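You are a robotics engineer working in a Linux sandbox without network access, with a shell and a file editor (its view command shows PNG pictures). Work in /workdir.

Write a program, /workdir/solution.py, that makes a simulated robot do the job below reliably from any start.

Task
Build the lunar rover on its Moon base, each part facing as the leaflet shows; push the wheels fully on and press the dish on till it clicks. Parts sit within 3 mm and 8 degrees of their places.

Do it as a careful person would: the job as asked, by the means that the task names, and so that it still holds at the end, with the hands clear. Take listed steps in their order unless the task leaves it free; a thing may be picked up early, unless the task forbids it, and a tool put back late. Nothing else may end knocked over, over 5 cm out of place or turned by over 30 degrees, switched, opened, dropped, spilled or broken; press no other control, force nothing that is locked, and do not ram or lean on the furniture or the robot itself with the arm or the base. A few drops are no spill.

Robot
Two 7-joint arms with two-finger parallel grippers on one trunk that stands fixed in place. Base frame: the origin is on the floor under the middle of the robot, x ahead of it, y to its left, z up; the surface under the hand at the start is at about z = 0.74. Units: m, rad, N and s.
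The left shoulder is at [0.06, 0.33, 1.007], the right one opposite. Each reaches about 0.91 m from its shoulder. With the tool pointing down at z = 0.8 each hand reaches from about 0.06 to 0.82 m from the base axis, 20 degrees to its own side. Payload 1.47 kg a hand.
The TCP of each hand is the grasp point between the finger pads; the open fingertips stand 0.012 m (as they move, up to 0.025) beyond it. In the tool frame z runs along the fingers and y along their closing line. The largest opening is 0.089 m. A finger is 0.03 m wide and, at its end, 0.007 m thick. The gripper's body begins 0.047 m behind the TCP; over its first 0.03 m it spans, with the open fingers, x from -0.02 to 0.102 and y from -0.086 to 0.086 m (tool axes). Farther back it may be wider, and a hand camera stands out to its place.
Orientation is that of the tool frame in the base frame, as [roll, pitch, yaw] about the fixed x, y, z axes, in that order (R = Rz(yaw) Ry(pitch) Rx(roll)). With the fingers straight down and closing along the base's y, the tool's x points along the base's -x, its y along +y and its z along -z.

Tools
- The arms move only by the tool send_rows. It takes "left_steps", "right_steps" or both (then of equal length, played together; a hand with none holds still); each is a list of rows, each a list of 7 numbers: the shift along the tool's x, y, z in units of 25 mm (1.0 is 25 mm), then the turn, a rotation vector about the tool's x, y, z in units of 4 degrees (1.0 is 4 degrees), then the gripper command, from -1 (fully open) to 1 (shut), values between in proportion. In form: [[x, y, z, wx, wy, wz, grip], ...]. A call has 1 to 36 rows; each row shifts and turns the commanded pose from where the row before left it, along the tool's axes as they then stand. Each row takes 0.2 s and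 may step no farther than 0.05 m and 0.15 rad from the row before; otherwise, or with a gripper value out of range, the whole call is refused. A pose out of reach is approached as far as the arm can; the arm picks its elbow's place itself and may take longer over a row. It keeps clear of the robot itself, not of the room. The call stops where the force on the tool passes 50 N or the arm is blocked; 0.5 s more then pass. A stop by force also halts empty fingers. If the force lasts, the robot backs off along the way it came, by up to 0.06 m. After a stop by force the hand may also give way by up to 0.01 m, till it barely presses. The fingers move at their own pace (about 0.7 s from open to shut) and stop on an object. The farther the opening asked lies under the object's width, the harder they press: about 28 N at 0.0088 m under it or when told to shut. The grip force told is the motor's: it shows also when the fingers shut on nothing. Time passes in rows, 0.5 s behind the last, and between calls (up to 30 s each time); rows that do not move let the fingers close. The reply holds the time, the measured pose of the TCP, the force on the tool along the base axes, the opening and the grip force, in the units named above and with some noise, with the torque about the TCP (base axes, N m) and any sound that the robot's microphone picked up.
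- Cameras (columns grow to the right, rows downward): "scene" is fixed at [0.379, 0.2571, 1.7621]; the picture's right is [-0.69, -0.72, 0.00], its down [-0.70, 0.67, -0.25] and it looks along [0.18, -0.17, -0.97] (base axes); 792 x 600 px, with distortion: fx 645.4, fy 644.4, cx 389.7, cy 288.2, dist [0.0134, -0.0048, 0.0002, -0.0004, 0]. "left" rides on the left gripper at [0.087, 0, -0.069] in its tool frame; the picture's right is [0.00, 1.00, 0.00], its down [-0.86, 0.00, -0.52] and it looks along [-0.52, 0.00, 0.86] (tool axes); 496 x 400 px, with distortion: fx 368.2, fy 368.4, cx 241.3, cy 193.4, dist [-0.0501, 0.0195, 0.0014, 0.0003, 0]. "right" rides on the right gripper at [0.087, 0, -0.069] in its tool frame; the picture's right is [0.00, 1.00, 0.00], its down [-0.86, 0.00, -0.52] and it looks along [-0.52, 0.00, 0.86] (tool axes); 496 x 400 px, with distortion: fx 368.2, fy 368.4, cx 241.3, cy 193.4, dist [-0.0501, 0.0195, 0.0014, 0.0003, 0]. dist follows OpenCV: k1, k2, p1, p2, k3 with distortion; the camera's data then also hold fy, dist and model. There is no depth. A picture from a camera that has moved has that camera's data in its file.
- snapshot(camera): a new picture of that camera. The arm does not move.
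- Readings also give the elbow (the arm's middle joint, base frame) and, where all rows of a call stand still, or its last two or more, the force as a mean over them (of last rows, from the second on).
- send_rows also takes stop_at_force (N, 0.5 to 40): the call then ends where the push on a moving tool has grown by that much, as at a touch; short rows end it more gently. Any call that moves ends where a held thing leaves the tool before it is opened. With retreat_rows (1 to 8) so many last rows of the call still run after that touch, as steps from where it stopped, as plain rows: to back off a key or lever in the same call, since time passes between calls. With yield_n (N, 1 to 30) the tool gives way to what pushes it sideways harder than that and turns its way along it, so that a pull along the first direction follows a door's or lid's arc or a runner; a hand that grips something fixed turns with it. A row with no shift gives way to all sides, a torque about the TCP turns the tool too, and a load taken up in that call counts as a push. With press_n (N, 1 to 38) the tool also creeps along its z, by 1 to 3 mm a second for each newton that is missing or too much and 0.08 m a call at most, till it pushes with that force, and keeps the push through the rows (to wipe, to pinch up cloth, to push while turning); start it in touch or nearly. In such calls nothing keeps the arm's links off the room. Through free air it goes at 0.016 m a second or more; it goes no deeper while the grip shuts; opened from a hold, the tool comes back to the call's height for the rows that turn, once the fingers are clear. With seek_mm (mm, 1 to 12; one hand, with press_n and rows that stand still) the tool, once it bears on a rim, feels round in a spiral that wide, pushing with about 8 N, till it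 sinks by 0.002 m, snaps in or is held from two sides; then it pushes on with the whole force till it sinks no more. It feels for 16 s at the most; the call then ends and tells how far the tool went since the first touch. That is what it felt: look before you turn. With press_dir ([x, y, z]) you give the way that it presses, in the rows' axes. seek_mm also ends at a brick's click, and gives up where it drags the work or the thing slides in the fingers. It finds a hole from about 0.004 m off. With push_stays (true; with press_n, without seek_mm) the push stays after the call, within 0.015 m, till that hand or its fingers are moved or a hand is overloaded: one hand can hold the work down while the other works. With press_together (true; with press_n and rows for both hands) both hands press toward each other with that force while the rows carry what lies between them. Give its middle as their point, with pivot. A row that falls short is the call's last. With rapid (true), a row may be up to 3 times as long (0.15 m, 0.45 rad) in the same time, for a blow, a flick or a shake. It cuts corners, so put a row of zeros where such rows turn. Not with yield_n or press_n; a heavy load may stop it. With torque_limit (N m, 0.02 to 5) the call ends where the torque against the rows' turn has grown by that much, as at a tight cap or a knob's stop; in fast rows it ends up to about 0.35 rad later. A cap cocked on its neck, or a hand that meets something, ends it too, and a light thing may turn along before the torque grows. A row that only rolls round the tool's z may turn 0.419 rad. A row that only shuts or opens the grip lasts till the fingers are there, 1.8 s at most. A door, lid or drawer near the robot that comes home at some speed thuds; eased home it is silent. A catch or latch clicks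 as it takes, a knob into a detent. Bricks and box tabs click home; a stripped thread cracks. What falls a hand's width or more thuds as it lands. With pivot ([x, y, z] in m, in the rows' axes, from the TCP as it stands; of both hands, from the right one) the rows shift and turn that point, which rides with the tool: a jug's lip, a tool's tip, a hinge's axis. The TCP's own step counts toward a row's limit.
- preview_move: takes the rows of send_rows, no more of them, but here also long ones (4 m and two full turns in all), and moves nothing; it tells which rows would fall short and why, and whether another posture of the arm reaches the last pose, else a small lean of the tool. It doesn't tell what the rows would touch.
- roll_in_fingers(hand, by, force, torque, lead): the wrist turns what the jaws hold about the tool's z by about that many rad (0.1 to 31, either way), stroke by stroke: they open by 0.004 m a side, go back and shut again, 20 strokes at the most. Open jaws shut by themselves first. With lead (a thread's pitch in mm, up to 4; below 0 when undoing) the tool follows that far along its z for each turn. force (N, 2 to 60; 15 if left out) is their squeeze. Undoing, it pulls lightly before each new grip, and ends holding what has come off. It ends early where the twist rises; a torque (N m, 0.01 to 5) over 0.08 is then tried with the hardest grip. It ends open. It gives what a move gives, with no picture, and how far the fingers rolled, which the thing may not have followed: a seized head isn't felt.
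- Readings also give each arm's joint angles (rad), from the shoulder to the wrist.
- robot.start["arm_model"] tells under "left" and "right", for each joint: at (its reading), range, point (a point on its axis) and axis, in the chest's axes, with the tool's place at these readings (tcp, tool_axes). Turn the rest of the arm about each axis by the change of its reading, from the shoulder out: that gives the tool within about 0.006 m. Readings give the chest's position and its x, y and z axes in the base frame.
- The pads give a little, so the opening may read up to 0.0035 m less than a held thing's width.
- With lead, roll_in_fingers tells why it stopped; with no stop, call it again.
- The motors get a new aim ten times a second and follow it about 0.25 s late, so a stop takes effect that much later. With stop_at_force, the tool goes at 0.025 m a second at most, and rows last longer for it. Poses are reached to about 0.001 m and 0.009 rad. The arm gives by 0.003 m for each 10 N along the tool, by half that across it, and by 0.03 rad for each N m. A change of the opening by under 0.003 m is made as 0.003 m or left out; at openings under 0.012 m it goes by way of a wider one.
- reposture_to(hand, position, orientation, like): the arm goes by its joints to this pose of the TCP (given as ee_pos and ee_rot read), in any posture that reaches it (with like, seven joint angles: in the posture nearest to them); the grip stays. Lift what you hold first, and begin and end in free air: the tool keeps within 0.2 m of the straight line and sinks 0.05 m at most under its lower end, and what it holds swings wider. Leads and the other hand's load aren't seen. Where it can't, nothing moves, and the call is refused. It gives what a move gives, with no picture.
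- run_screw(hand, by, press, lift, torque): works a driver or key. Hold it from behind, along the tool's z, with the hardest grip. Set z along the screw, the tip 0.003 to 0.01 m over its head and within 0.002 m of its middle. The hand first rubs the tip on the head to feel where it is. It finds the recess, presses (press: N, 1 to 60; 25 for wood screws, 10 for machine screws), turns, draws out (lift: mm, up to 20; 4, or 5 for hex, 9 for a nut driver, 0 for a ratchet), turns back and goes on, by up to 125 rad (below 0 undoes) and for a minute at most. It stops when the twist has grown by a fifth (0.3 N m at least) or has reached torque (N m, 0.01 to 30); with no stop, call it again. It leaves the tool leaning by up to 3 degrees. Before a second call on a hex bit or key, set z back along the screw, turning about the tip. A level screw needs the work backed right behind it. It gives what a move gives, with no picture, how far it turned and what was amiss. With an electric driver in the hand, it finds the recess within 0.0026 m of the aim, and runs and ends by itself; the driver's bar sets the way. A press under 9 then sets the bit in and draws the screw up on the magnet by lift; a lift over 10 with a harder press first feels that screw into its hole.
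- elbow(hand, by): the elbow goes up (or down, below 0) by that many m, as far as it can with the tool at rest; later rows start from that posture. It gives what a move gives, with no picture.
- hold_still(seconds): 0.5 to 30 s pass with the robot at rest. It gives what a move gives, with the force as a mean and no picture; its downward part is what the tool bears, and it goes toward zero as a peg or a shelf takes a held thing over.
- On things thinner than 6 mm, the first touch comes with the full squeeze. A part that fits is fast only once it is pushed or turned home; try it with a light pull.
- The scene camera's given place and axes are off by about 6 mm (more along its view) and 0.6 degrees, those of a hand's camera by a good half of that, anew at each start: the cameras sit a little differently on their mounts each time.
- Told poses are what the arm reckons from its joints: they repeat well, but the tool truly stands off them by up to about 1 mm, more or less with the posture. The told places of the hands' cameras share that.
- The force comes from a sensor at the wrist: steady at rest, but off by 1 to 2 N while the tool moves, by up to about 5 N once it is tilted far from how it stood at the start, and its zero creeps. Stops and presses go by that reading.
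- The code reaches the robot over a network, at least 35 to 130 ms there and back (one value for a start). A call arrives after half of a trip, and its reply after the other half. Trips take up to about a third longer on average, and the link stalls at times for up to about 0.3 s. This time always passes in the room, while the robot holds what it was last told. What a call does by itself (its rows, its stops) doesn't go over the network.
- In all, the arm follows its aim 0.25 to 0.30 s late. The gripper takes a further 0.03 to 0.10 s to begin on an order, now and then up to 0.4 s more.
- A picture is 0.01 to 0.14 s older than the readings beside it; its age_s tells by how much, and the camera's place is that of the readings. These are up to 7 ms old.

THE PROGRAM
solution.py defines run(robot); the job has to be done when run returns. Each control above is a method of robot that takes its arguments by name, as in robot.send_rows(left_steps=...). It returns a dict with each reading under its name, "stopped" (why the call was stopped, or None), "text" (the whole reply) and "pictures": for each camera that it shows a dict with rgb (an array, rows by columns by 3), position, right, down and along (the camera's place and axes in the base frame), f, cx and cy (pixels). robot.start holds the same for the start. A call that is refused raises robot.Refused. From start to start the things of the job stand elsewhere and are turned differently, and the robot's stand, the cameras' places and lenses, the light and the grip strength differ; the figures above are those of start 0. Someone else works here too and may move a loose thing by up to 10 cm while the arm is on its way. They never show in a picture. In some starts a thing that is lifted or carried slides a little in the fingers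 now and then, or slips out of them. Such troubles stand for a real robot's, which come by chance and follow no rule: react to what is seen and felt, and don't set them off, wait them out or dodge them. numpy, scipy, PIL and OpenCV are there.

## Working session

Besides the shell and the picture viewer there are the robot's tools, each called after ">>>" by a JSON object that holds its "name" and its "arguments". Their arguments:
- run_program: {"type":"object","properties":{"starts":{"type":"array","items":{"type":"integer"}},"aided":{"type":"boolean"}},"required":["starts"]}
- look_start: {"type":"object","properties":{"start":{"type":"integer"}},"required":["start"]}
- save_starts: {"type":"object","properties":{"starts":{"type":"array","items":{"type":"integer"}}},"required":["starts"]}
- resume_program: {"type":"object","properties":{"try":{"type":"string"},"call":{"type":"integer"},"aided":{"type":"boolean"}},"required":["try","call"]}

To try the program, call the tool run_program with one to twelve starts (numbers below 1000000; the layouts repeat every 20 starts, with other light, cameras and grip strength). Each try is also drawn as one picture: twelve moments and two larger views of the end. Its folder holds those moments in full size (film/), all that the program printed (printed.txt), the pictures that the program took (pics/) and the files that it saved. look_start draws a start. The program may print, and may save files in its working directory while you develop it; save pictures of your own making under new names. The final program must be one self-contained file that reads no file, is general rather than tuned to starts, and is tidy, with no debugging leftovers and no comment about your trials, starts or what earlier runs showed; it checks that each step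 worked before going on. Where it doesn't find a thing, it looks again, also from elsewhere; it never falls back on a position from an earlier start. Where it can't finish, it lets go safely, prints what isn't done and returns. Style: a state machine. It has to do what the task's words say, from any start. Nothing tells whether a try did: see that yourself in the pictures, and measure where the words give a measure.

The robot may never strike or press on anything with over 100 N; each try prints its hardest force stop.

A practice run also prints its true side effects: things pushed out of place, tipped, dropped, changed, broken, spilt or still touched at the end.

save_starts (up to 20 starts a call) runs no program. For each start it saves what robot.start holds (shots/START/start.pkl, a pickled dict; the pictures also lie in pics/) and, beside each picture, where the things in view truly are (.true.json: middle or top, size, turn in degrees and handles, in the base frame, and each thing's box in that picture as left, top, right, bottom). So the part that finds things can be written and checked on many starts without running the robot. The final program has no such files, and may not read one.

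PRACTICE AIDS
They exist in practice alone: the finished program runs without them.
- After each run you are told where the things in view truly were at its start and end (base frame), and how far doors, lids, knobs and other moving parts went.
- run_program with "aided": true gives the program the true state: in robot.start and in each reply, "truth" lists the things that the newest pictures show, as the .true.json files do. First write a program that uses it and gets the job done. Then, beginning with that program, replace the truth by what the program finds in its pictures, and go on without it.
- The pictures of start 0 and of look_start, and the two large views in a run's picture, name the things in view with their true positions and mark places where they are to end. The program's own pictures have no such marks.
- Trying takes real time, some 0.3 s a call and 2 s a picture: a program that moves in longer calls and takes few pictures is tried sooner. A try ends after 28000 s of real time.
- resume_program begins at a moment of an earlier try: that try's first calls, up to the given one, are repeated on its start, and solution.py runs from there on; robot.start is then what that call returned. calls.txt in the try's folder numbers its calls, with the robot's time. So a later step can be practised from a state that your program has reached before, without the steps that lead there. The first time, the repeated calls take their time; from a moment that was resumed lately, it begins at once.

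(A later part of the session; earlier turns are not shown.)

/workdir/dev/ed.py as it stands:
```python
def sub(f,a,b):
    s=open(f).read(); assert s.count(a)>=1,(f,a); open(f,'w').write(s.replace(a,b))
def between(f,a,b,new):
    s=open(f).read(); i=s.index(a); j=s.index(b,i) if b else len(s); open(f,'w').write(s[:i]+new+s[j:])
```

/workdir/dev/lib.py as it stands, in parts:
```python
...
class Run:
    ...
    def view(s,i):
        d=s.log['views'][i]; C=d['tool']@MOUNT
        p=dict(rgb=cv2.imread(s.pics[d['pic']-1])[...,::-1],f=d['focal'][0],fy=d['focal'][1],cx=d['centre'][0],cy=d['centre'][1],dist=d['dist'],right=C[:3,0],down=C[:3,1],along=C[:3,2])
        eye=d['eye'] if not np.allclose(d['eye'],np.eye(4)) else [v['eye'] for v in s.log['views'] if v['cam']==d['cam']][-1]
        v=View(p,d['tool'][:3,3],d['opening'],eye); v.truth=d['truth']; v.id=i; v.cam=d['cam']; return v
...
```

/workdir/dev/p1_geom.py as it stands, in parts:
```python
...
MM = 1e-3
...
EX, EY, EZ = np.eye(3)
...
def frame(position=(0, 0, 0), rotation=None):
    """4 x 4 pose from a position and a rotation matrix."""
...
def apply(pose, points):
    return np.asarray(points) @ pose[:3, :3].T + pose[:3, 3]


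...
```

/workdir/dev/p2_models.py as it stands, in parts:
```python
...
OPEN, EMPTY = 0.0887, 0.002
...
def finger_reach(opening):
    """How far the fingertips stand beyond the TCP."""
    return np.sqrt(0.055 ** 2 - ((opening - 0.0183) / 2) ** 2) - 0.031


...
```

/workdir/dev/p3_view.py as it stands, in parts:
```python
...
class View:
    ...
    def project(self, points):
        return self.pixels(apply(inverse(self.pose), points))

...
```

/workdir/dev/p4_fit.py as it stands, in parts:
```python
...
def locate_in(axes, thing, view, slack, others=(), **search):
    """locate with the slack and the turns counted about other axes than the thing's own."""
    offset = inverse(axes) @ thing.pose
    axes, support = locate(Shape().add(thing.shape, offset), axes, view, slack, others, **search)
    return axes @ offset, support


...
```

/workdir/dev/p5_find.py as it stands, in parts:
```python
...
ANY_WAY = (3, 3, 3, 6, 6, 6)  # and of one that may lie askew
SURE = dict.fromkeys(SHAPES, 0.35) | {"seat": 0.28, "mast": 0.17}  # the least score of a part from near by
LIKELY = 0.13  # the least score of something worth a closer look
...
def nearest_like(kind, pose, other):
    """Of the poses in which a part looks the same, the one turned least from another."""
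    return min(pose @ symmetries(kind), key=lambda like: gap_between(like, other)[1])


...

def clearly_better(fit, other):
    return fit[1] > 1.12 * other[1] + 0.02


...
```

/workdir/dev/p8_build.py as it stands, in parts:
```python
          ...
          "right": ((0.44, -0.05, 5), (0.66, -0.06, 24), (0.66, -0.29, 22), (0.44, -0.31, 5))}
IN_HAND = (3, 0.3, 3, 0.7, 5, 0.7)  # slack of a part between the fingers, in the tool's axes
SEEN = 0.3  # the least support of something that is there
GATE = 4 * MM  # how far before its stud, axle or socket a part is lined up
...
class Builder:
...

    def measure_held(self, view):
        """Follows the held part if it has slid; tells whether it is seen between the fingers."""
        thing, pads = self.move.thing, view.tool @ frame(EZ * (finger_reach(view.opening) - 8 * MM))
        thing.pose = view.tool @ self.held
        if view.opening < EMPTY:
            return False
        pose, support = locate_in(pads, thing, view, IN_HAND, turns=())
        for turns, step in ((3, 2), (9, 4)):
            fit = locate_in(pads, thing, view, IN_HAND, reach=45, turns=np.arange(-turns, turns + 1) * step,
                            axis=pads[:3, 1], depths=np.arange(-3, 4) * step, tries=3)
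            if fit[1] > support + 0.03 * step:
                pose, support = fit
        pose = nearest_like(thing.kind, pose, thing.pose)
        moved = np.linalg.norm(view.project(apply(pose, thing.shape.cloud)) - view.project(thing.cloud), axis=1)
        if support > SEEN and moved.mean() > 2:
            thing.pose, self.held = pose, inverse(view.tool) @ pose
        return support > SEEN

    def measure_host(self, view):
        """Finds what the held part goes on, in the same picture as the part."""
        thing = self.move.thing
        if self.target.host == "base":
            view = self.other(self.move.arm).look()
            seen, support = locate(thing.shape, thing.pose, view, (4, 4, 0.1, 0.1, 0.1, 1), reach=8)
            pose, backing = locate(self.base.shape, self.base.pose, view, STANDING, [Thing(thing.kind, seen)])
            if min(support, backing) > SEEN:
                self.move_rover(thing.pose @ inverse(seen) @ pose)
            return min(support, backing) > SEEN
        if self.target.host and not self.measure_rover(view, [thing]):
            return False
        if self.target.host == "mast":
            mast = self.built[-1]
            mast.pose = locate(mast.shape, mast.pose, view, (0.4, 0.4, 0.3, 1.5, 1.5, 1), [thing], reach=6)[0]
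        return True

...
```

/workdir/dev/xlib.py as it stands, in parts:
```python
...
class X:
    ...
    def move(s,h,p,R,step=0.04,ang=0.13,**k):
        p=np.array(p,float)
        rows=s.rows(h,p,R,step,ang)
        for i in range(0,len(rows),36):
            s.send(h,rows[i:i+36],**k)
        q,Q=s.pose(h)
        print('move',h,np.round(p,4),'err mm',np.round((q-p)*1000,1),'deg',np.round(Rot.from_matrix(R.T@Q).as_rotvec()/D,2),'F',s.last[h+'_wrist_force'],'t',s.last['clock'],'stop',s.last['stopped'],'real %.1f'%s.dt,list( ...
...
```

```bash
cd /workdir/dev && cat tail.py lib.py build.sh ed.py x7.py t_any.py t_held2.py
```

```text
# ---- dev: logging and checkpoints
import pickle,time,os,sys
np.set_printoptions(suppress=True,linewidth=220)
LOG={'views':[],'fits':[],'states':[]}; CK={}; _F=None
def log(*a):
    global _F
    _F=_F or open('dev.txt','w'); print(*a,file=_F,flush=True)
def tw(T): t=twist_of(T); return '%s %s'%((t[:3]*1e3).round(1),(t[3:]/DEG).round(1))
class Spy:
    def __init__(s,r): s.r=r; s.start=r.start; s.Refused=r.Refused; s.n=0; s.pic=0; s.last=r.start
    def __getattr__(s,k):
        f=getattr(s.r,k)
        def g(**a):
            s.n+=1
            try: r=f(**a)
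            except s.Refused as e: log('   #%d REFUSED'%s.n,k,str(e)[:200]); raise
            s.last=r
            if k=='snapshot': s.pic+=1
            if k=='hold_still' and r.get('heard'): log('   heard',r['heard'])
            if k=='reposture_to':
                h=a['hand']; j=np.array(r[h+'_joint angles']); extra={x:y for x,y in r.items() if not x.startswith(('left','right','chest')) and x not in('text','clock','pictures','truth') and not x.startswith('stop')}
                if VERBOSE or r['stopped'] or extra or abs(j[2])>.5: log('   #%d t%.1f'%(s.n,r['clock']),'repost',h[0],r[h+'_ee_pos'],'err',((np.array(r[h+'_ee_pos'])-a['position'])*1e3).round(1),j.round(2),'like',np.round(a['like'],2),r['stopped'] or '',extra or '')
            if k=='send_rows':
                h='left' if 'left_steps' in a else 'right'; o={x:y for x,y in a.items() if 'steps' not in x}
                extra={x:y for x,y in r.items() if not x.startswith(('left','right','chest')) and x not in('text','clock','pictures','truth') and not x.startswith('stop')}
                if r['stopped'] or extra or VERBOSE or 'press_n' in o or sys._getframe(3).f_code.co_name in('insert','touch','draw_back') or sys._getframe(4).f_code.co_name in('insert','draw_back'): log('   #%d t%.0f'%(s.n,r['clock']),h[0],len(a[h+'_steps']),{x:y for x,y in o.items() if x!='press_dir'} or '',r[h+'_ee_pos'],'F',r[h+'_wrist_force'],'o',r[h+'_opening'],(r['stopped'] or '').replace('the force on the tool changed by as much as was asked','force').split(';')[0][:120],extra or '')
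            return r
        return g
VERBOSE=False
_look=Arm.look
def look(s):
    v=_look(s); v.truth=s.robot.last.get('truth') or []; v.id=len(LOG['views'])
    if isinstance(v.truth,dict): v.truth=v.truth.get('things',[])
    LOG['views'].append(dict(cam=s.name,pic=s.robot.pic,tool=v.tool,opening=v.opening,eye=s.eye,truth=v.truth,focal=v.focal,centre=v.centre,dist=v.dist,clock=s.reply['clock'],joints=s.read('joint angles')))
    return v
Arm.look=look
_locate=locate
def locate(shape,pose,view,slack,others=(),**k):
    p,q=_locate(shape,pose,view,slack,others,**k)
    who=sys._getframe(1).f_code.co_name
    if who=='locate_in': who=sys._getframe(2).f_code.co_name
    if who not in QUIET:
        log('   v%d %s sup %.2f moved'%(view.id,who,q),tw(inverse(pose)@p))
        LOG['fits'].append(dict(view=view.id,who=who,shape={k:v for k,v in shape.__dict__.items() if k not in('cloud','specks')},pose=p,prior=pose,support=q,others=[(t.kind,t.pose) for t in others]))
    return p,q
QUIET=('likeness','seen_in_place','<listcomp>')
_send=Arm.send
def send(s,poses,**o):
    ok=_send(s,poses,**o)
    if not ok and not s.reply['stopped'] and not o: log('   SHORT',s.name,tw(inverse(poses[-1])@s.tool),s.read('joint angles'),s.reply['text'][-300:])
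    return ok
Arm.send=send
def dump(b):
    rs=[(a,a.robot,a.reply) for a in b.arms]
    for a,_,r in rs: a.robot=None; a.reply={k:v for k,v in r.items() if k!='pictures'}
    def enc(o,memo):
        if id(o) in memo: return ('ref',id(o))
        if type(o).__name__ in('Builder','Arm','Thing','Place','Move','Grip'):
            memo[id(o)]=1; return ('obj',id(o),type(o).__name__,{k:enc(v,memo) for k,v in o.__dict__.items()})
        if isinstance(o,Spy): return ('robot',)
        if isinstance(o,(tuple,)) and any(type(v).__name__ in('Arm','Thing','Place') for v in o): return ('list',[enc(v,memo) for v in o])
        if isinstance(o,Shape):
            for k,v in SHAPES.items():
                if v is o: return ('shape',k)
            return ('noshape',)
        if isinstance(o,list): return ('list',[enc(v,memo) for v in o])
        if isinstance(o,dict): return ('dict',{k:enc(v,memo) for k,v in o.items()})
        return ('val',o)
    d=pickle.dumps(enc(b,{}))
    for a,r,p in rs: a.robot=r; a.reply=p
    return d
def load(d,robot):
    memo={}
    def dec(e):
        if e[0]=='ref': return memo[e[1]]
        if e[0]=='shape': return SHAPES[e[1]]
        if e[0]=='robot': return robot
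        if e[0]=='noshape': return None
        if e[0]=='obj':
            o=memo[e[1]]=object.__new__(globals()[e[2]]); o.__dict__.update({k:dec(v) for k,v in e[3].items()}); return o
        if e[0]=='list': return [dec(v) for v in e[1]]
        if e[0]=='dict': return {k:dec(v) for k,v in e[1].items()}
        return e[1]
    old=dec(pickle.loads(d)); b=Builder(robot); b.__dict__.update(old.__dict__)
    for a in b.arms: a.robot=robot
    return b
RESUME=None; STOP=None; HOOK=None
def run(robot):
    spy=Spy(robot); t0=time.time()
    if RESUME:
        name,d=pickle.load(open('/workdir/runs/%s/ck.pkl'%RESUME[0],'rb'))[RESUME[1]]
        b=load(d,spy); state=getattr(b,name); spy.n=RESUME[1]
    else: b=Builder(spy); state=b.survey
    try:
        if HOOK: state=HOOK(b,state)
        while state:
            n=state.__name__
            try: CK[spy.n]=(n,dump(b))
            except Exception as e: log('dump failed',e)
            if STOP and STOP(b,n): break
            m=b.move; extra=''
            if n=='approach': extra='%s %s cost %.1f w%.0f lean %.0f/%.0f roll %.0f/%.0f'%(m.arm.name,(m.thing.pose[:3,3]*1e3).round(),m.cost,m.grip.width*1e3,*[np.linalg.norm(lean_of(p@m.grip.pose))/DEG for p in(m.start,m.end)],*[m.arm.posture(p@m.grip.pose)[1]/DEG for p in(m.start,m.end)])
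            if n=='release': extra='off '+tw(inverse(b.tool_for(0)@b.held)@m.arm.tool@b.held)
            log('#%d t%.0f r%.0f'%(spy.n,spy.last.get('clock',0) or 0,time.time()-t0),n.upper(),b.place.kind if b.place else '',extra)
            try: state=state()
            except robot.Refused as refusal:
                again=b.survey if b.held is None else b.put_aside
                state=None if state==b.finish else b.setback(f"refused: {refusal}",again)
            if n=='survey': log('   base',tw(b.base.pose),' '.join('%s(%.0f,%.0f,%.0f)%s'%(t.kind[:4],*t.middle*1e3,'' if upright(t) else '!') for t in b.loose))
    finally:
        pickle.dump(LOG,open('log.pkl','wb')); pickle.dump(CK,open('ck.pkl','wb'))
        print('real %.0f s, calls %d, pics %d'%(time.time()-t0,spy.n,spy.pic))

_sb=Builder.setback
def setback(b,reason,state):
    log('!! SETBACK',reason); return _sb(b,reason,state)
Builder.setback=setback
_error=Builder.error
def error(b,place,pose):
    e=_error(b,place,pose)
    if sys._getframe(1).f_code.co_name=='judge': log('   judge',place.kind,'short %.1f aside %.1f turn %.1f sup %.2f'%(e[0]*1e3,e[1]*1e3,e[2]/DEG,LOG['fits'][-1]['support']))
    return e
Builder.error=error

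_cl=closer_look
def closer_look(thing,view,others):
    p,q=_cl(thing,view,others); log('   v%d closer %s score %.2f moved'%(view.id,thing.kind,q),tw(inverse(thing.pose)@p))
    LOG['fits'].append(dict(view=view.id,who='closer',shape={k:v for k,v in thing.shape.__dict__.items() if k not in('cloud','specks')},pose=p,prior=thing.pose,support=q,others=[(t.kind,t.pose) for t in others]))
    return p,q
_sip=seen_in_place
def seen_in_place(thing,views,others):
    p,q=_sip(thing,views,others)
    for v in views: LOG['fits'].append(dict(view=v.id,who='inplace',shape={k:v for k,v in thing.shape.__dict__.items() if k not in('cloud','specks')},pose=p,prior=thing.pose,support=q,others=[(t.kind,t.pose) for t in others]))
    return p,q
_push=push
def push(arms,shifts,rows=1):
    c=_push(arms,shifts,rows); log('   push',[(a.force-a.zero).round(1).tolist() for a in arms],[round(a.tool[2,3]*1e3,1) for a in arms],arms[0].reply.get('heard') or '',arms[0].reply['stopped'] or ''); return c
import pickle,json,glob,sys,os,time
_here=os.path.dirname(os.path.abspath(__file__))
for _f in sorted(glob.glob(_here+'/p[0-9]_*.py')): exec(compile(open(_f).read(),_f,'exec'))
np.set_printoptions(suppress=True,linewidth=200)
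def start(s): return pickle.load(open(f'/workdir/shots/{s}/start.pkl','rb'))
def from_truth(o):
    k=[k for k in ('base','chassis','wheel','fender','seat','console','camera','mast','dish') if k in o['name']]
    if not k: return None
    k=k[0]; c=o['centre']; z=o['foot_top_z'][0]
    if k=='wheel': return Thing(k,planar(c[0],c[1],z+.0267,o['yaw']*DEG))
    off={'chassis':(0,7.5,0),'fender':(-12.8,0,0),'camera':(0,3.6,0)}.get(k,(0,0,0))
    return Thing(k,planar(c[0],c[1],z,o.get('yaw',0)*DEG)@frame(np.array(off)*MM))
def truth(s):
    seen={}
    for f in glob.glob(f'/workdir/shots/{s}/pics/*.true.json'):
        for o in json.load(open(f))['things']: seen[(o['name'],tuple(o['centre']))]=o
    out=[t for t in map(from_truth,seen.values()) if t]
    f=[t for t in out if t.kind=='fender']; fy=np.median([yaw_of(t.pose) for t in f])
    for t in out:
        if t.kind=='wheel': t.pose=planar(*t.pose[:3,3],fy)
    return out
def draw(view,things,scale=2,crop=None,gamma=1):
    im=cv2.resize((255*(np.clip(view.rgb,0,255)/255)**gamma).astype(np.uint8),None,fx=scale,fy=scale,interpolation=cv2.INTER_CUBIC)
    inv=inverse(view.pose)
    for t in things:
        tr=Trace(t.shape,inv@t.pose,view,view.blockers([q for q in things if q is not t]),6/scale)
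        for u in (tr.pixels+.5)*scale-.5: cv2.circle(im,(int(u[0]*16),int(u[1]*16)),12,(255,0,255),-1,cv2.LINE_AA,4)
    return np.ascontiguousarray(im[::-1,::-1])
def mont(ims,cols,name='/workdir/pics/m.png'):
    h=max(i.shape[0] for i in ims); w=max(i.shape[1] for i in ims)
    ims=[np.pad(i,((0,h-i.shape[0]),(0,w-i.shape[1]),(0,0))) for i in ims]; ims+=[np.zeros_like(ims[0])]*(-len(ims)%cols)
    cv2.imwrite(name,np.vstack([np.hstack(ims[i:i+cols]) for i in range(0,len(ims),cols)])[...,::-1])
class Run:
    def __init__(s,name):
        s.dir=sorted(glob.glob(f'/workdir/runs/{name}*'))[0]; s.log=pickle.load(open(s.dir+'/log.pkl','rb'))
        s.pics=[f for f in sorted(glob.glob(s.dir+'/pics/*.png'),key=lambda f:int(os.path.basename(f).split('_')[0])) if not os.path.basename(f).startswith('000')]
        s.pics=s.pics[len(s.pics)-max(v['pic'] for v in s.log['views']):]
    def view(s,i):
        d=s.log['views'][i]; C=d['tool']@MOUNT
        p=dict(rgb=cv2.imread(s.pics[d['pic']-1])[...,::-1],f=d['focal'][0],fy=d['focal'][1],cx=d['centre'][0],cy=d['centre'][1],dist=d['dist'],right=C[:3,0],down=C[:3,1],along=C[:3,2])
        eye=d['eye'] if not np.allclose(d['eye'],np.eye(4)) else [v['eye'] for v in s.log['views'] if v['cam']==d['cam']][-1]
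        v=View(p,d['tool'][:3,3],d['opening'],eye); v.truth=d['truth']; v.id=i; v.cam=d['cam']; return v
    def fits(s,i):
        out=[]
        for f in s.log['fits']:
            if f['view']==i:
                sh=Shape(); sh.__dict__.update(f['shape']); out.append(type('F',(),dict(f,shape=sh,others=[Thing(*o) for o in f['others']]))())
        return out
def survey(name):
    r=Run(name); n=8 if int(name[:3])>=15 else 4; V=[r.view(i) for i in range(n)]
    for vs in (V[:n//2],V[n//2:]):
        eye=calibrate(vs)
        if eye is None: print('NO CALIBRATION',name); continue
        for v in vs: v.eye=eye
    T=[]
    for v in V:
        for o in v.truth:
            t=from_truth(o)
            if t and not any(q.kind==t.kind and np.linalg.norm(q.middle-t.middle)<.012 for q in T): T.append(t)
    if not T: T=truth(int(r.dir.split('start')[1])%20)
    fy=np.median([yaw_of(t.pose) for t in T if t.kind=='fender'])
    for t in T:
        if t.kind=='wheel': t.pose=planar(*t.pose[:3,3],fy)
    return V,T
def checkpoint(run,call=None,name=None,k=0):
    ck=pickle.load(open(run.dir+'/ck.pkl','rb'))
    if call is None: call=[c for c,(n,_) in ck.items() if n==name][k]
    memo={}
    def dec(e):
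        if e[0]=='ref': return memo[e[1]]
        if e[0]=='shape': return SHAPES[e[1]]
        if e[0] in('robot','noshape'): return None
        if e[0]=='obj':
            o=memo[e[1]]=object.__new__(globals()[e[2]]); o.__dict__.update({k:dec(v) for k,v in e[3].items()}); return o
        if e[0]=='list': return [dec(v) for v in e[1]]
        if e[0]=='dict': return {k:dec(v) for k,v in e[1].items()}
        return e[1]
    return dec(pickle.loads(ck[call][1]))
def tw(T): t=twist_of(T); return '%s %s'%((t[:3]*1e3).round(1),(t[3:]/DEG).round(1))
#!/bin/bash
# build.sh            -> final solution.py ; build.sh tail.py stub.py x.py -> dev build
cd /workdir/dev
python3 - "$@" <<'P'
import glob,sys
parts=sorted(glob.glob('p[0-9]_*.py'))+sys.argv[1:]
open('../solution.py','w').write('\n\n\n'.join(open(p).read().strip('\n') for p in parts)+'\n')
P
python3 -m py_compile ../solution.py && wc -l ../solution.py
def sub(f,a,b):
    s=open(f).read(); assert s.count(a)>=1,(f,a); open(f,'w').write(s.replace(a,b))
def between(f,a,b,new):
    s=open(f).read(); i=s.index(a); j=s.index(b,i) if b else len(s); open(f,'w').write(s[:i]+new+s[j:])
# data: drop parts on the way to the rover, then survey and close views
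import random
def HOOK(b,state):
    rnd=random.Random(int(b.robot.start['left_ee_pos'][0]*1e4))
    while not b.places[0].done and state:
        log(state.__name__); state=state()
    dropped=[]
    for kind in ('mast','dish','camera','console','seat','fender','fender','wheel','seat'):
        pl=next(p for p in b.places if p.kind==kind)
        if kind=='dish': pl=Place('dish','chassis',planar(-.024,-.103,.0917),-EZ,.007)
        things=[t for t in b.loose if t.kind==kind]
        if not things: continue
        m=best_move(b.sources(things),b.targets(pl))
        if not m: log('no move',kind); continue
        b.move,b.place,b.target,b.setbacks=m,pl,pl,0
        s=b.approach()
        if s!=b.grasp: log('skip',kind,s.__name__); continue
        if b.grasp()!=b.carry: log('skip2',kind); continue
        arm=m.arm; goal=b.tool_for(pl.depth+GATE); top=b.room(m.thing).top_along(arm.aim[:3,3],goal[:3,3],.13)
        st=shifted(arm.aim,EZ*b.headroom(arm,arm.aim,top)); en=shifted(goal,EZ*b.headroom(arm,goal,top))
        arm.glide(st); P=arm.path(arm.aim,[en],pace=.02); k=rnd.randrange(1,len(P)-1)
        arm.send(P[:k]); arm.set_grip(OPEN); arm.send(P[k:k+3]); log('dropped',kind,'at',(P[k]@b.held)[:3,3].round(3)); b.held=None; dropped.append(kind)
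    n=len(LOG['views']); log('survey from view',n); b.survey()
    log('   base',tw(b.base.pose),' '.join('%s(%.0f,%.0f,%.0f)%s'%(t.kind[:4],*t.middle*1e3,'' if upright(t) else '!') for t in b.loose))
    CK[b.robot.n]=('choose',dump(b))
    T0={(o['name'],tuple(np.round(o['centre'],2))) for v in LOG['views'][:8] for o in v['truth']}; seen={}
    for v in LOG['views'][n:]:
        for o in v['truth']:
            if any(k in o['name'] for k in dropped) and not any(a==o['name'] and np.linalg.norm(np.array(c)-o['centre'])<.012 for a,c in T0): seen[(o['name'],tuple(np.round(o['centre'],2)))]=o
    LOG['close']=[]
    for o in sorted(seen.values(),key=lambda o:o['centre'][1]):
        c=np.array(o['centre']); log(o)
        if c[2]<.73: continue
        arm=b.arms[0] if c[1]>0 else b.arms[1]; ids=[]
        for roll in (50,170,290):
            tool=lookout(arm,c,.24,25,b.room(),roll=roll*DEG)
            if tool is not None: ids.append(b.look_from(arm,tool).id)
        LOG['close'].append((o,ids))
    return None
from lib import *
def examine(thing,views,others,N=14):
    O=Overview(views); shape=thing.shape
    region=np.linalg.norm(GRID[...,:2]-thing.middle[:2],axis=2)<.02
    low=thing.cloud[:,2].min()
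    trials=[]
    for a in attitudes(thing.kind):
        m=Thing(thing.kind,a)
        for fl in FL:
            trials+=sorted(O.candidates(m,fl,region,1),key=lambda t:-t[0])[:2]
    trials.sort(key=lambda t:-t[0]); fits=[]
    for sc,t in trials[:N]:
        off=inverse(frame(t.middle))@t.pose
        p,q=refine(Shape().add(shape,off),frame(t.middle),views,(4,4,4,10,10,10),others,sigmas=(4,3,2,2,1.5,1,.8))
        p=p@off; ag=np.mean([painted(shape,p,v,others)[0] for v in views])
        fits.append((q*(.3+.7*ag),q,ag,sc,p))
    return sorted(fits,key=lambda f:-f[0]),np.argmax([f[0] for f in fits])
out=[]
for n in sys.argv[1:]:
    r=Run('021_start'+n); b=checkpoint(r,name='choose')
    for o,ids in r.log['close']:
        k=from_truth(o).kind; c=np.array(o['centre']); V=[r.view(i) for i in ids]; t0=time.time()
        FL=(.742,.754) if c[2]<.78 else (.766,.778,.79)
        th=Thing(k,frame(c+(.004,-.003,0)-SHAPES[k].middle))
        F,rank=examine(th,V,[b.base]+b.built); t=Thing(k,F[0][4])
        tilt=np.degrees(np.arccos(np.clip(t.pose[2,0 if k=='wheel' else 2],-1,1)))
        print(n,k,o.get('tilt'),'-> %.0f'%tilt,'err',((t.middle-c)*1e3).round(),'score %.2f sup %.2f paint %.2f coarse %.2f'%F[0][:4],'rank',rank,'%.0fs'%(time.time()-t0),flush=True)
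        out.append((n,o,ids,k,t.pose))
pickle.dump(out,open('/tmp/any_%s.pkl'%sys.argv[1],'wb'))
from lib import *
def search(sh,P,v,far):
    step=3 if far else 2
    shifts=[(P[:3,0]*x+P[:3,2]*z)*step*MM for x in ((-3,0,3) if far else (0,)) for z in (range(-3,6) if far else range(-3,4))]
    return locate(sh,P,v,IN_HAND,reach=16,turns=range(-36,37,4) if far else range(-6,7,2),axis=P[:3,1],shifts=shifts,tries=5 if far else 3)
if __name__=='__main__':
  for n,vid in (('021_start306',10),('019_start225',None)):
    r=Run(n); f=[f for f in r.log['fits'] if f['who']=='measure_held' and vid in(None,f['view'])][0]
    v=r.view(f['view']); sh=Shape(); sh.__dict__.update(f['shape']); P=f['prior']
    for far in (0,1):
        t0=time.time(); p,q=search(sh,P,v,far); print(n,f['view'],'%.2f'%q,tw(inverse(P)@p),'%.0fs'%(time.time()-t0))
  # pretended slides on real pictures
  rng=np.random.default_rng(0)
  for n in sys.argv[1:]:
    r=Run(n); seen=set()
    for f in r.log['fits']:
        if f['who']!='measure_held' or f['view'] in seen or f['view']-1 in seen: continue
        seen.add(f['view']); v=r.view(f['view']); sh=Shape(); sh.__dict__.update(f['shape']); T=f['pose']
        d=np.array([rng.uniform(-4,4),0,rng.uniform(2,10),0,rng.uniform(-15,15),0]); P=T@inverse(nudge(d*np.repeat((MM,DEG),3)))
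        res=[refine(sh,P,[v],IN_HAND),search(sh,P,v,0),search(sh,P,v,1)]
        print(n[-3:],len(sh.tris),'true %.2f'%f['support'],d[[0,2,4]].round(),' | '.join('%.2f %.1f %.0f'%(q,gap_between(T,p)[0]*1e3,gap_between(T,p)[1]/DEG) for p,q in res),flush=True)
```

```bash
cd /workdir/dev && cat t_lead.py t_graph.py t_plan2.py t_plan3.py; cat p1_geom.py | sed -n 1,110p; ls /workdir/runs | tail -20
```

```text
from lib import *
A=[a for f in glob.glob('/tmp/any_*.pkl') for a in pickle.load(open(f,'rb'))]
for n in sys.argv[1:]:
    r=Run('021_start'+n); b=checkpoint(r,name='choose'); i0=min(i for _,ids in r.log['close'] for i in ids)-8
    V=[r.view(i) for i in range(i0,i0+8)]; O=Overview(V); standing=[b.base]+b.built; t0=time.time()
    T={}
    for v in V:
        for o in v.truth:
            t=from_truth(o)
            if t: T[(t.kind,tuple(np.round(o['centre'],2)))]=(t.kind,np.array(o['centre']),o.get('tilt',0))
    for kind in ("wheel", "fender", "seat", "dish", "camera", "console", "mast"):
        free, floors = ~footprint(standing[2:]), []
        for carrier, top in reversed(list(zip(standing, (15 * MM, 33.7 * MM)))):
            floors.append((carrier.pose[2, 3] + top, free & footprint([carrier])))
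            free &= ~footprint([carrier])
        models=[Thing(kind,q) for q in [np.eye(4)]*(kind=='fender')+rests(kind)]
        F=O.search(models,floors+[(FLOORS[1],free)],8,standing,[]); s=''
        for t in F:
            d,k,tilt=min(((np.linalg.norm((c-t.middle)[:2]),k,tl) for k,c,tl in T.values()),key=lambda x:x[0])
            s+=' %s%.2f%s'%('' if upright(t) else '!',O.weigh(t,standing),'(OK%d)'%tilt if d<.016 and k==kind else '(%s)'%k[:3] if d<.03 else '(%.0f,%.0f)'%tuple(t.middle[:2]*100))
        print(n,kind,len({tuple(np.round(c*50)) for k,c,_ in T.values() if k==kind}),s,flush=True)
# which rests lead to which, on a bare spot
from lib import *
class R: pass
r=R(); r.start=start(0)
b=Builder(r); b.move_rover(planar(.6,.1,TABLE,80*DEG)); b.extent=np.r_[b.base.cloud,[[.75,.3,.74]]]
sp=(.43,-.05)
for pl in b.places:
    k=pl.kind
    if k in sys.argv[1:] and k not in [p.kind for p in b.places if p.done]:
        t0=time.time(); RS=rests(k); print(k,len(grips(k)),'grips')
        tg=b.targets(pl); asd=[[b.targets(Place(k,None,planar(*sp,TABLE,y*DEG)@q,-EZ,.015)) for y in (0,90,180,270)] for q in RS]
        for i,q in enumerate(RS):
            row=[]; yaws=range(0,360,45); src=[b.sources([Thing(k,planar(*sp,TABLE,y*DEG)@q)]) for y in yaws]
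            def c(s,ts):
                ms=[m.cost for m in (best_move(s,t) for t in ts) if m]; return min(ms) if ms else None
            def f(ts):
                cs=[c(s,ts) for s in src]; ok=[x for x in cs if x is not None]
                return '%d/8(%2.0f)'%(len(ok),np.median(ok)) if ok else '   -   '
            print(i,str(np.round(-q[2,:3],1).tolist()).ljust(20),'place',f([tg]),'|',' '.join(f(a) if j!=i else '   .   ' for j,a in enumerate(asd)),flush=True)
        print('%.0fs'%(time.time()-t0))
    pl.part=Thing(pl.kind,b.seat(pl)); pl.done=True
from lib import *
class R: pass
for s in map(int,sys.argv[1:]):
    r=R(); r.start=start(s); T=truth(s); b=Builder(r); t0=time.time()
    base=[t for t in T if t.kind=='base']
    if not base: print(s,'no base'); continue
    b.base=base[0]; b.extent=np.concatenate([t.cloud for t in T]); b.loose=[t for t in T if t.kind!='base']; out=[]
    while True:
        pl=next((p for p in b.places if not p.done),None)
        if not pl: break
        alike=[p for p in b.places if p.kind==pl.kind and not p.done]; things=[t for t in b.loose if t.kind==pl.kind]
        if not things: pl.part=Thing(pl.kind,b.goal(pl)); pl.done=True; out.append(pl.kind[:3]+':--'); continue
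        m,pl=max([(best_move(b.sources(things),b.targets(p)),p) for p in alike],key=lambda x:x[0].cost if x[0] else -1)
        if m:
            th=m.thing; out.append('%s:%s%.0f'%(pl.kind[:3],m.arm.name[0],m.cost))
            if pl.kind=='chassis':
                w=b.other(m.arm); tool=shifted(m.end,EZ*.0185)@m.grip.pose
                lk=lookout(w,b.base.middle,.40,45,b.room(),m.arm.balls(tool)); out.append('watch:%s'%(None if lk is None else '%.0f'%strain(w,lk[None])[0]))
        else: th=things[0]; out.append(pl.kind[:3]+':NONE')
        th.pose=b.goal(pl); b.loose.remove(th); pl.part=th; pl.done=True
    pts=[apply(b.built[0].pose,REAR_BOX),apply(b.built[-1].pose,DISH_KNOB)]
    res=[(best_pair(a,pts,b.room()),a) for a in (b.arms,b.arms[::-1])]
    (c,tools),a=min(res,key=lambda x:x[0][0])
    lk=[lookout(x,b.base.middle+EZ*.04,.3,42,b.room(),roll=70*DEG) for x in b.arms]
    print(s,(b.base.pose[:2,3]*1e3).round(),'%.0f'%(yaw_of(b.base.pose)/DEG),' '.join(out),'| press %.0f'%c,a[0].name[0],'| insp',[l is not None for l in lk],'%.0fs'%(time.time()-t0),flush=True)
# offline run of choose() on real survey data, moves applied ideally
from lib import *
class R: pass
for n in sys.argv[1:]:
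    V,T=survey(n); r=R(); r.start=start(int(n.split('start')[1])%20); b=Builder(r); O=Overview(V); t0=time.time()
    b.move_rover(O.search([Thing('base',np.eye(4))],[(TABLE,np.ones_like(O.table))],1,[],[])[0].pose)
    b.loose=O.loose_parts(Counter(p.kind for p in b.places),[b.base],[]); b.spots=O.spots(); b.extent=np.concatenate([t.cloud for t in b.things()]); out=[]
    while True:
        t1=time.time(); s=b.choose()
        if s!=b.approach: out.append(s.__name__); break
        m=b.move; m.thing.pose=m.end
        if b.target is b.place:
            b.loose.remove(m.thing); b.place.part=m.thing; b.place.done=True; m.thing.pose=b.seat(b.place); out.append('%s:%s%.0f'%(b.place.kind[:3],m.arm.name[0],m.cost))
        else: out.append('%s>(%.0f,%.0f):%s%.0f[%.0fs]'%(b.place.kind[:3],*m.end[:2,3]*1e3,m.arm.name[0],m.cost,time.time()-t1))
    print(n[-3:],' '.join(out),'%.0fs'%(time.time()-t0),flush=True)
from collections import Counter
from copy import copy
from dataclasses import dataclass
from functools import cached_property, lru_cache
from itertools import product

import cv2
import numpy as np
from numpy.linalg import inv as inverse
from scipy.spatial import ConvexHull
from scipy.spatial.transform import Rotation

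MM = 1e-3
DEG = np.pi / 180
EX, EY, EZ = np.eye(3)


# ---------------------------------------------------------------- poses

def frame(position=(0, 0, 0), rotation=None):
    """4 x 4 pose from a position and a rotation matrix."""
    pose = np.eye(4)
    pose[:3, 3] = position
    if rotation is not None:
        pose[:3, :3] = rotation
    return pose


def rot(vectors):
    vectors = np.array(vectors, float)
    return Rotation.from_rotvec(vectors.reshape(-1, 3)).as_matrix().reshape(vectors.shape + (3,))


def rotvec(matrix):
    return Rotation.from_matrix(matrix[:3, :3]).as_rotvec()


def planar(x, y, z, yaw=0.0):
    return frame((x, y, z), rot(EZ * yaw))


def shifted(pose, shift):
    return frame(pose[:3, 3] + shift, pose[:3, :3])


def apply(pose, points):
    return np.asarray(points) @ pose[:3, :3].T + pose[:3, 3]


def nudge(twist):
    """Pose from a shift and a rotation vector."""
    return frame(twist[:3], rot(twist[3:]))


def twist_of(pose):
    return np.r_[pose[:3, 3], rotvec(pose)]


def gap_between(pose, other):
    """How far apart two poses are: in m and in rad."""
    twist = twist_of(inverse(pose) @ other)
    return np.linalg.norm(twist[:3]), np.linalg.norm(twist[3:])


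def yaw_of(pose):
    return float(np.arctan2(pose[1, 0], pose[0, 0]))


def wrap(angle, period=2 * np.pi):
    return (angle + period / 2) % period - period / 2


def unit(vectors):
    return vectors / np.maximum(np.linalg.norm(vectors, axis=-1, keepdims=True), 1e-12)


# ---------------------------------------------------------------- shapes

WHITE, GREY, BLACK, ORANGE, BLUE, GOLD = range(6)


class Shape:
    """A part's surface, given in mm and kept in m: triangles that hide things, edges that show."""

    def __init__(self):
        self.tris = np.zeros((0, 3, 3))
        self.tri_paint = np.zeros(0, int)
        self.ends = np.zeros((0, 2, 3))
        self.normals = np.zeros((0, 2, 3))
        self.crease = np.zeros(0)
        self.outline = np.zeros(0)
        self.decals = []

    def _edges(self, start, end, normal_a, normal_b, crease, outline):
        count = len(start)
        self.ends = np.r_[self.ends, np.stack([start, end], 1)]
        self.normals = np.r_[self.normals, np.stack([normal_a, normal_b], 1)]
        self.crease = np.r_[self.crease, np.broadcast_to(crease, count)]
        self.outline = np.r_[self.outline, np.broadcast_to(outline, count)]

    def loft(self, rings, paint, crease=0.5, outline=1.0):
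        """A solid through rings of equally many points; crease and outline weigh its edges."""
        a = np.array(rings, float) * MM
        b = np.roll(a, -1, 1)
        centres = np.broadcast_to(a.mean(1, keepdims=True), a.shape)
        tris = np.concatenate([np.stack(corners, -2).reshape(-1, 3, 3) for corners in (
            (a[:-1], b[:-1], b[1:]), (a[:-1], b[1:], a[1:]),
            (centres[0], b[0], a[0]), (centres[-1], a[-1], b[-1]))])
        if np.linalg.det(tris).sum() < 0:
            return self.loft(np.array(rings)[:, ::-1], paint, crease, outline)
019_start223
019_start225
019_start227
019_start229
019_start230
019_start232
020_start240
020_start243
020_start245
020_start247
020_start249
020_start250
020_start251
021_start300
021_start301
021_start302
021_start303
021_start304
021_start306
021_start308
```

```bash
cd /workdir/dev && cp -r /workdir/dev /tmp/dev_backup_ctx8 && python3 - <<'P'
from ed import *
between('p8_build.py','    def measure_held(self, view):','    def measure_host(','''    def measure_held(self, view):
        """Follows the held part if it has slid; tells whether it is seen between the fingers."""
        thing = self.move.thing
        thing.pose = view.tool @ self.held
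        if view.opening < EMPTY:
            return False
        pose, support = seen_in_hand(thing, view)
        moved = np.linalg.norm(view.project(apply(pose, thing.shape.cloud)) - view.project(thing.cloud), axis=1)
        if support > SEEN and moved.mean() > 2:
            thing.pose, self.held = pose, inverse(view.tool) @ pose
        return support > SEEN

''')
sub('p8_build.py','''IN_HAND = (3, 0.3, 3, 0.7, 5, 0.7)  # slack of a part between the fingers, in the tool's axes
''','')
sub('p5_find.py','''SURE = dict''','''IN_HAND = (3, 0.3, 3, 0.7, 5, 0.7)  # and of one between the fingers, in the tool's axes
SURE = dict''')
sub('p5_find.py','''def clearly_better(''','''def seen_in_hand(thing, view):
    """Fits a held part, which may have slid and turned between the pads; gives its pose and support."""
    pads = view.tool @ frame(EZ * (finger_reach(view.opening) - 8 * MM))
    pose, support = locate_in(pads, thing, view, IN_HAND, turns=())
    for turns, sideways, depths in ((range(-6, 7, 2), (0,), range(-6, 7, 2)),
                                    (range(-36, 37, 4), (-9, 0, 9), range(-9, 16, 3))):
        shifts = [pads[:3, :3] @ (x * MM, 0, z * MM) for x, z in product(sideways, depths)]
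        fit = locate_in(pads, thing, view, IN_HAND, reach=16, turns=turns, axis=pads[:3, 1], shifts=shifts, tries=4)
        if fit[1] > support + 0.06:
            pose, support = fit
        elif support > 0.5:
            break
    return nearest_like(thing.kind, pose, thing.pose), support


def clearly_better(''')
P
./build.sh && (python3 t_plan2.py 0 1 2 3 4 5 6 7 8 9 > /tmp/p2a.txt 2>&1 & python3 t_plan2.py 10 11 12 13 14 15 16 17 18 19 > /tmp/p2b.txt 2>&1; wait); cat /tmp/p2a.txt /tmp/p2b.txt
```

```text
2026 ../solution.py
0 [555. 104.] -176 cha:l0 watch:2 whe:l2 whe:l2 whe:r2 whe:r2 fen:l5 fen:r5 fen:r6 fen:r5 sea:l0 sea:l0 con:l0 cam:l2 mas:r8 dis:r11 | press 0 r | insp [True, True] 16s
1 [587.  32.] -105 cha:l0 watch:2 whe:l2 whe:l3 whe:r2 whe:r2 fen:r11 fen:r6 fen:r6 fen:r5 sea:l0 sea:l0 con:l0 cam:l1 mas:r2 dis:r3 | press 1 r | insp [True, True] 17s
2 [503.  70.] 13 cha:l0 watch:2 whe:l2 whe:l2 whe:r2 whe:r2 fen:l5 fen:r5 fen:r5 fen:r5 sea:l0 sea:l0 con:l0 cam:l1 mas:r2 dis:r3 | press 0 l | insp [True, True] 21s
3 [481. 180.] -96 cha:l0 watch:2 whe:l2 whe:l2 whe:l2 whe:l2 fen:l7 fen:r5 fen:l5 fen:l5 sea:l0 sea:l0 con:l3 cam:l1 mas:r3 dis:l3 | press 1 r | insp [True, True] 14s
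4 [595.  64.] -102 cha:l0 watch:2 whe:r2 whe:l3 whe:r2 whe:r2 fen:l11 fen:r6 fen:r6 fen:r5 sea:l0 sea:l0 con:l0 cam:l1 mas:r2 dis:r3 | press 3 r | insp [True, True] 19s
5 [670. 124.] 79 cha:l2 watch:2 whe:l4 whe:l4 whe:l5 whe:r2 fen:l13 fen:r6 fen:NONE fen:NONE sea:l0 sea:l0 con:l1 cam:NONE mas:r16 dis:r19 | press 7 l | insp [True, True] 12s
6 [482. -15.] 105 cha:l0 watch:2 whe:r2 whe:r2 whe:r2 whe:r2 fen:r6 fen:r7 fen:r5 fen:r5 sea:l0 sea:l0 con:l0 cam:l1 mas:r2 dis:r3 | press 2 r | insp [True, True] 10s
7 [630.  64.] 62 cha:l6 watch:2 whe:l4 whe:l3 whe:r2 whe:r2 fen:l9 fen:r7 fen:r5 fen:NONE sea:l0 sea:l0 con:l1 cam:l17 mas:r8 dis:r10 | press 3 l | insp [True, True] 16s
8 [553.  75.] 113 cha:l0 watch:2 whe:l2 whe:l3 whe:r4 whe:r2 fen:l9 fen:r8 fen:r6 fen:r5 sea:l0 sea:l0 con:l0 cam:l1 mas:r8 dis:r10 | press 2 r | insp [True, True] 18s
9 [637.  10.] -152 cha:l0 watch:2 whe:l6 whe:r9 whe:r2 whe:r2 fen:l19 fen:r6 fen:r5 fen:NONE sea:l3 sea:l1 con:l1 cam:l1 mas:r5 dis:r7 | press 0 r | insp [True, True] 18s
10 [441.   4.] -81 cha:l0 watch:2 whe:l2 whe:r4 whe:r4 whe:r4 fen:l5 fen:r6 fen:r5 fen:r5 sea:l0 sea:l0 con:r1 cam:l1 mas:r2 dis:r3 | press 3 r | insp [True, True] 19s
11 [393.  96.] -114 cha:l0 watch:2 whe:l2 whe:l2 whe:l2 whe:r4 fen:r5 fen:l5 fen:r5 fen:r5 sea:l0 sea:l0 con:l3 cam:l4 mas:r2 dis:r3 | press 2 r | insp [True, True] 17s
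12 [505.  21.] 57 cha:l8 watch:2 whe:l2 whe:r3 whe:r2 whe:r2 fen:r6 fen:r6 fen:r5 fen:r5 sea:l0 sea:l0 con:l1 cam:l8 mas:r2 dis:r3 | press 0 l | insp [True, True] 20s
13 [520.  39.] -81 cha:l0 watch:2 whe:l2 whe:l2 whe:r3 whe:r2 fen:l5 fen:r5 fen:r5 fen:r5 sea:l0 sea:l0 con:l1 cam:l2 mas:r2 dis:r3 | press 3 r | insp [True, True] 19s
14 [527. -45.] 107 cha:l0 watch:2 whe:r2 whe:r2 whe:r2 whe:r2 fen:r7 fen:r6 fen:r6 fen:r5 sea:l0 sea:l0 con:l1 cam:l2 mas:r2 dis:r3 | press 3 r | insp [True, True] 15s
15 [525.  37.] -104 cha:l0 watch:2 whe:l2 whe:l2 whe:r2 whe:r2 fen:r5 fen:r5 fen:r6 fen:r5 sea:l0 sea:l0 con:l1 cam:l2 mas:r2 dis:r3 | press 1 r | insp [True, True] 16s
16 [537. -41.] -86 cha:l0 watch:2 whe:r2 whe:r2 whe:r2 whe:r2 fen:r6 fen:r6 fen:r5 fen:r5 sea:l0 sea:l0 con:l1 cam:l1 mas:r2 dis:r3 | press 4 r | insp [True, True] 17s
17 [635.   9.] -64 cha:l0 watch:2 whe:r4 whe:r4 whe:r2 whe:r2 fen:r13 fen:r12 fen:r6 fen:r5 sea:l2 sea:l0 con:l0 cam:l1 mas:r2 dis:r3 | press 3 l | insp [True, True] 14s
18 [530.  25.] -78 cha:l0 watch:2 whe:l2 whe:l2 whe:r2 whe:r2 fen:l5 fen:r5 fen:r6 fen:r5 sea:l0 sea:l0 con:l1 cam:l1 mas:r2 dis:r3 | press 4 l | insp [True, True] 15s
19 [413.  61.] -110 cha:l0 watch:2 whe:l2 whe:l2 whe:r4 whe:r4 fen:l5 fen:r5 fen:r5 fen:r5 sea:l0 sea:-- con:-- cam:l2 mas:r2 dis:r3 | press 0 r | insp [True, True] 17s
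```

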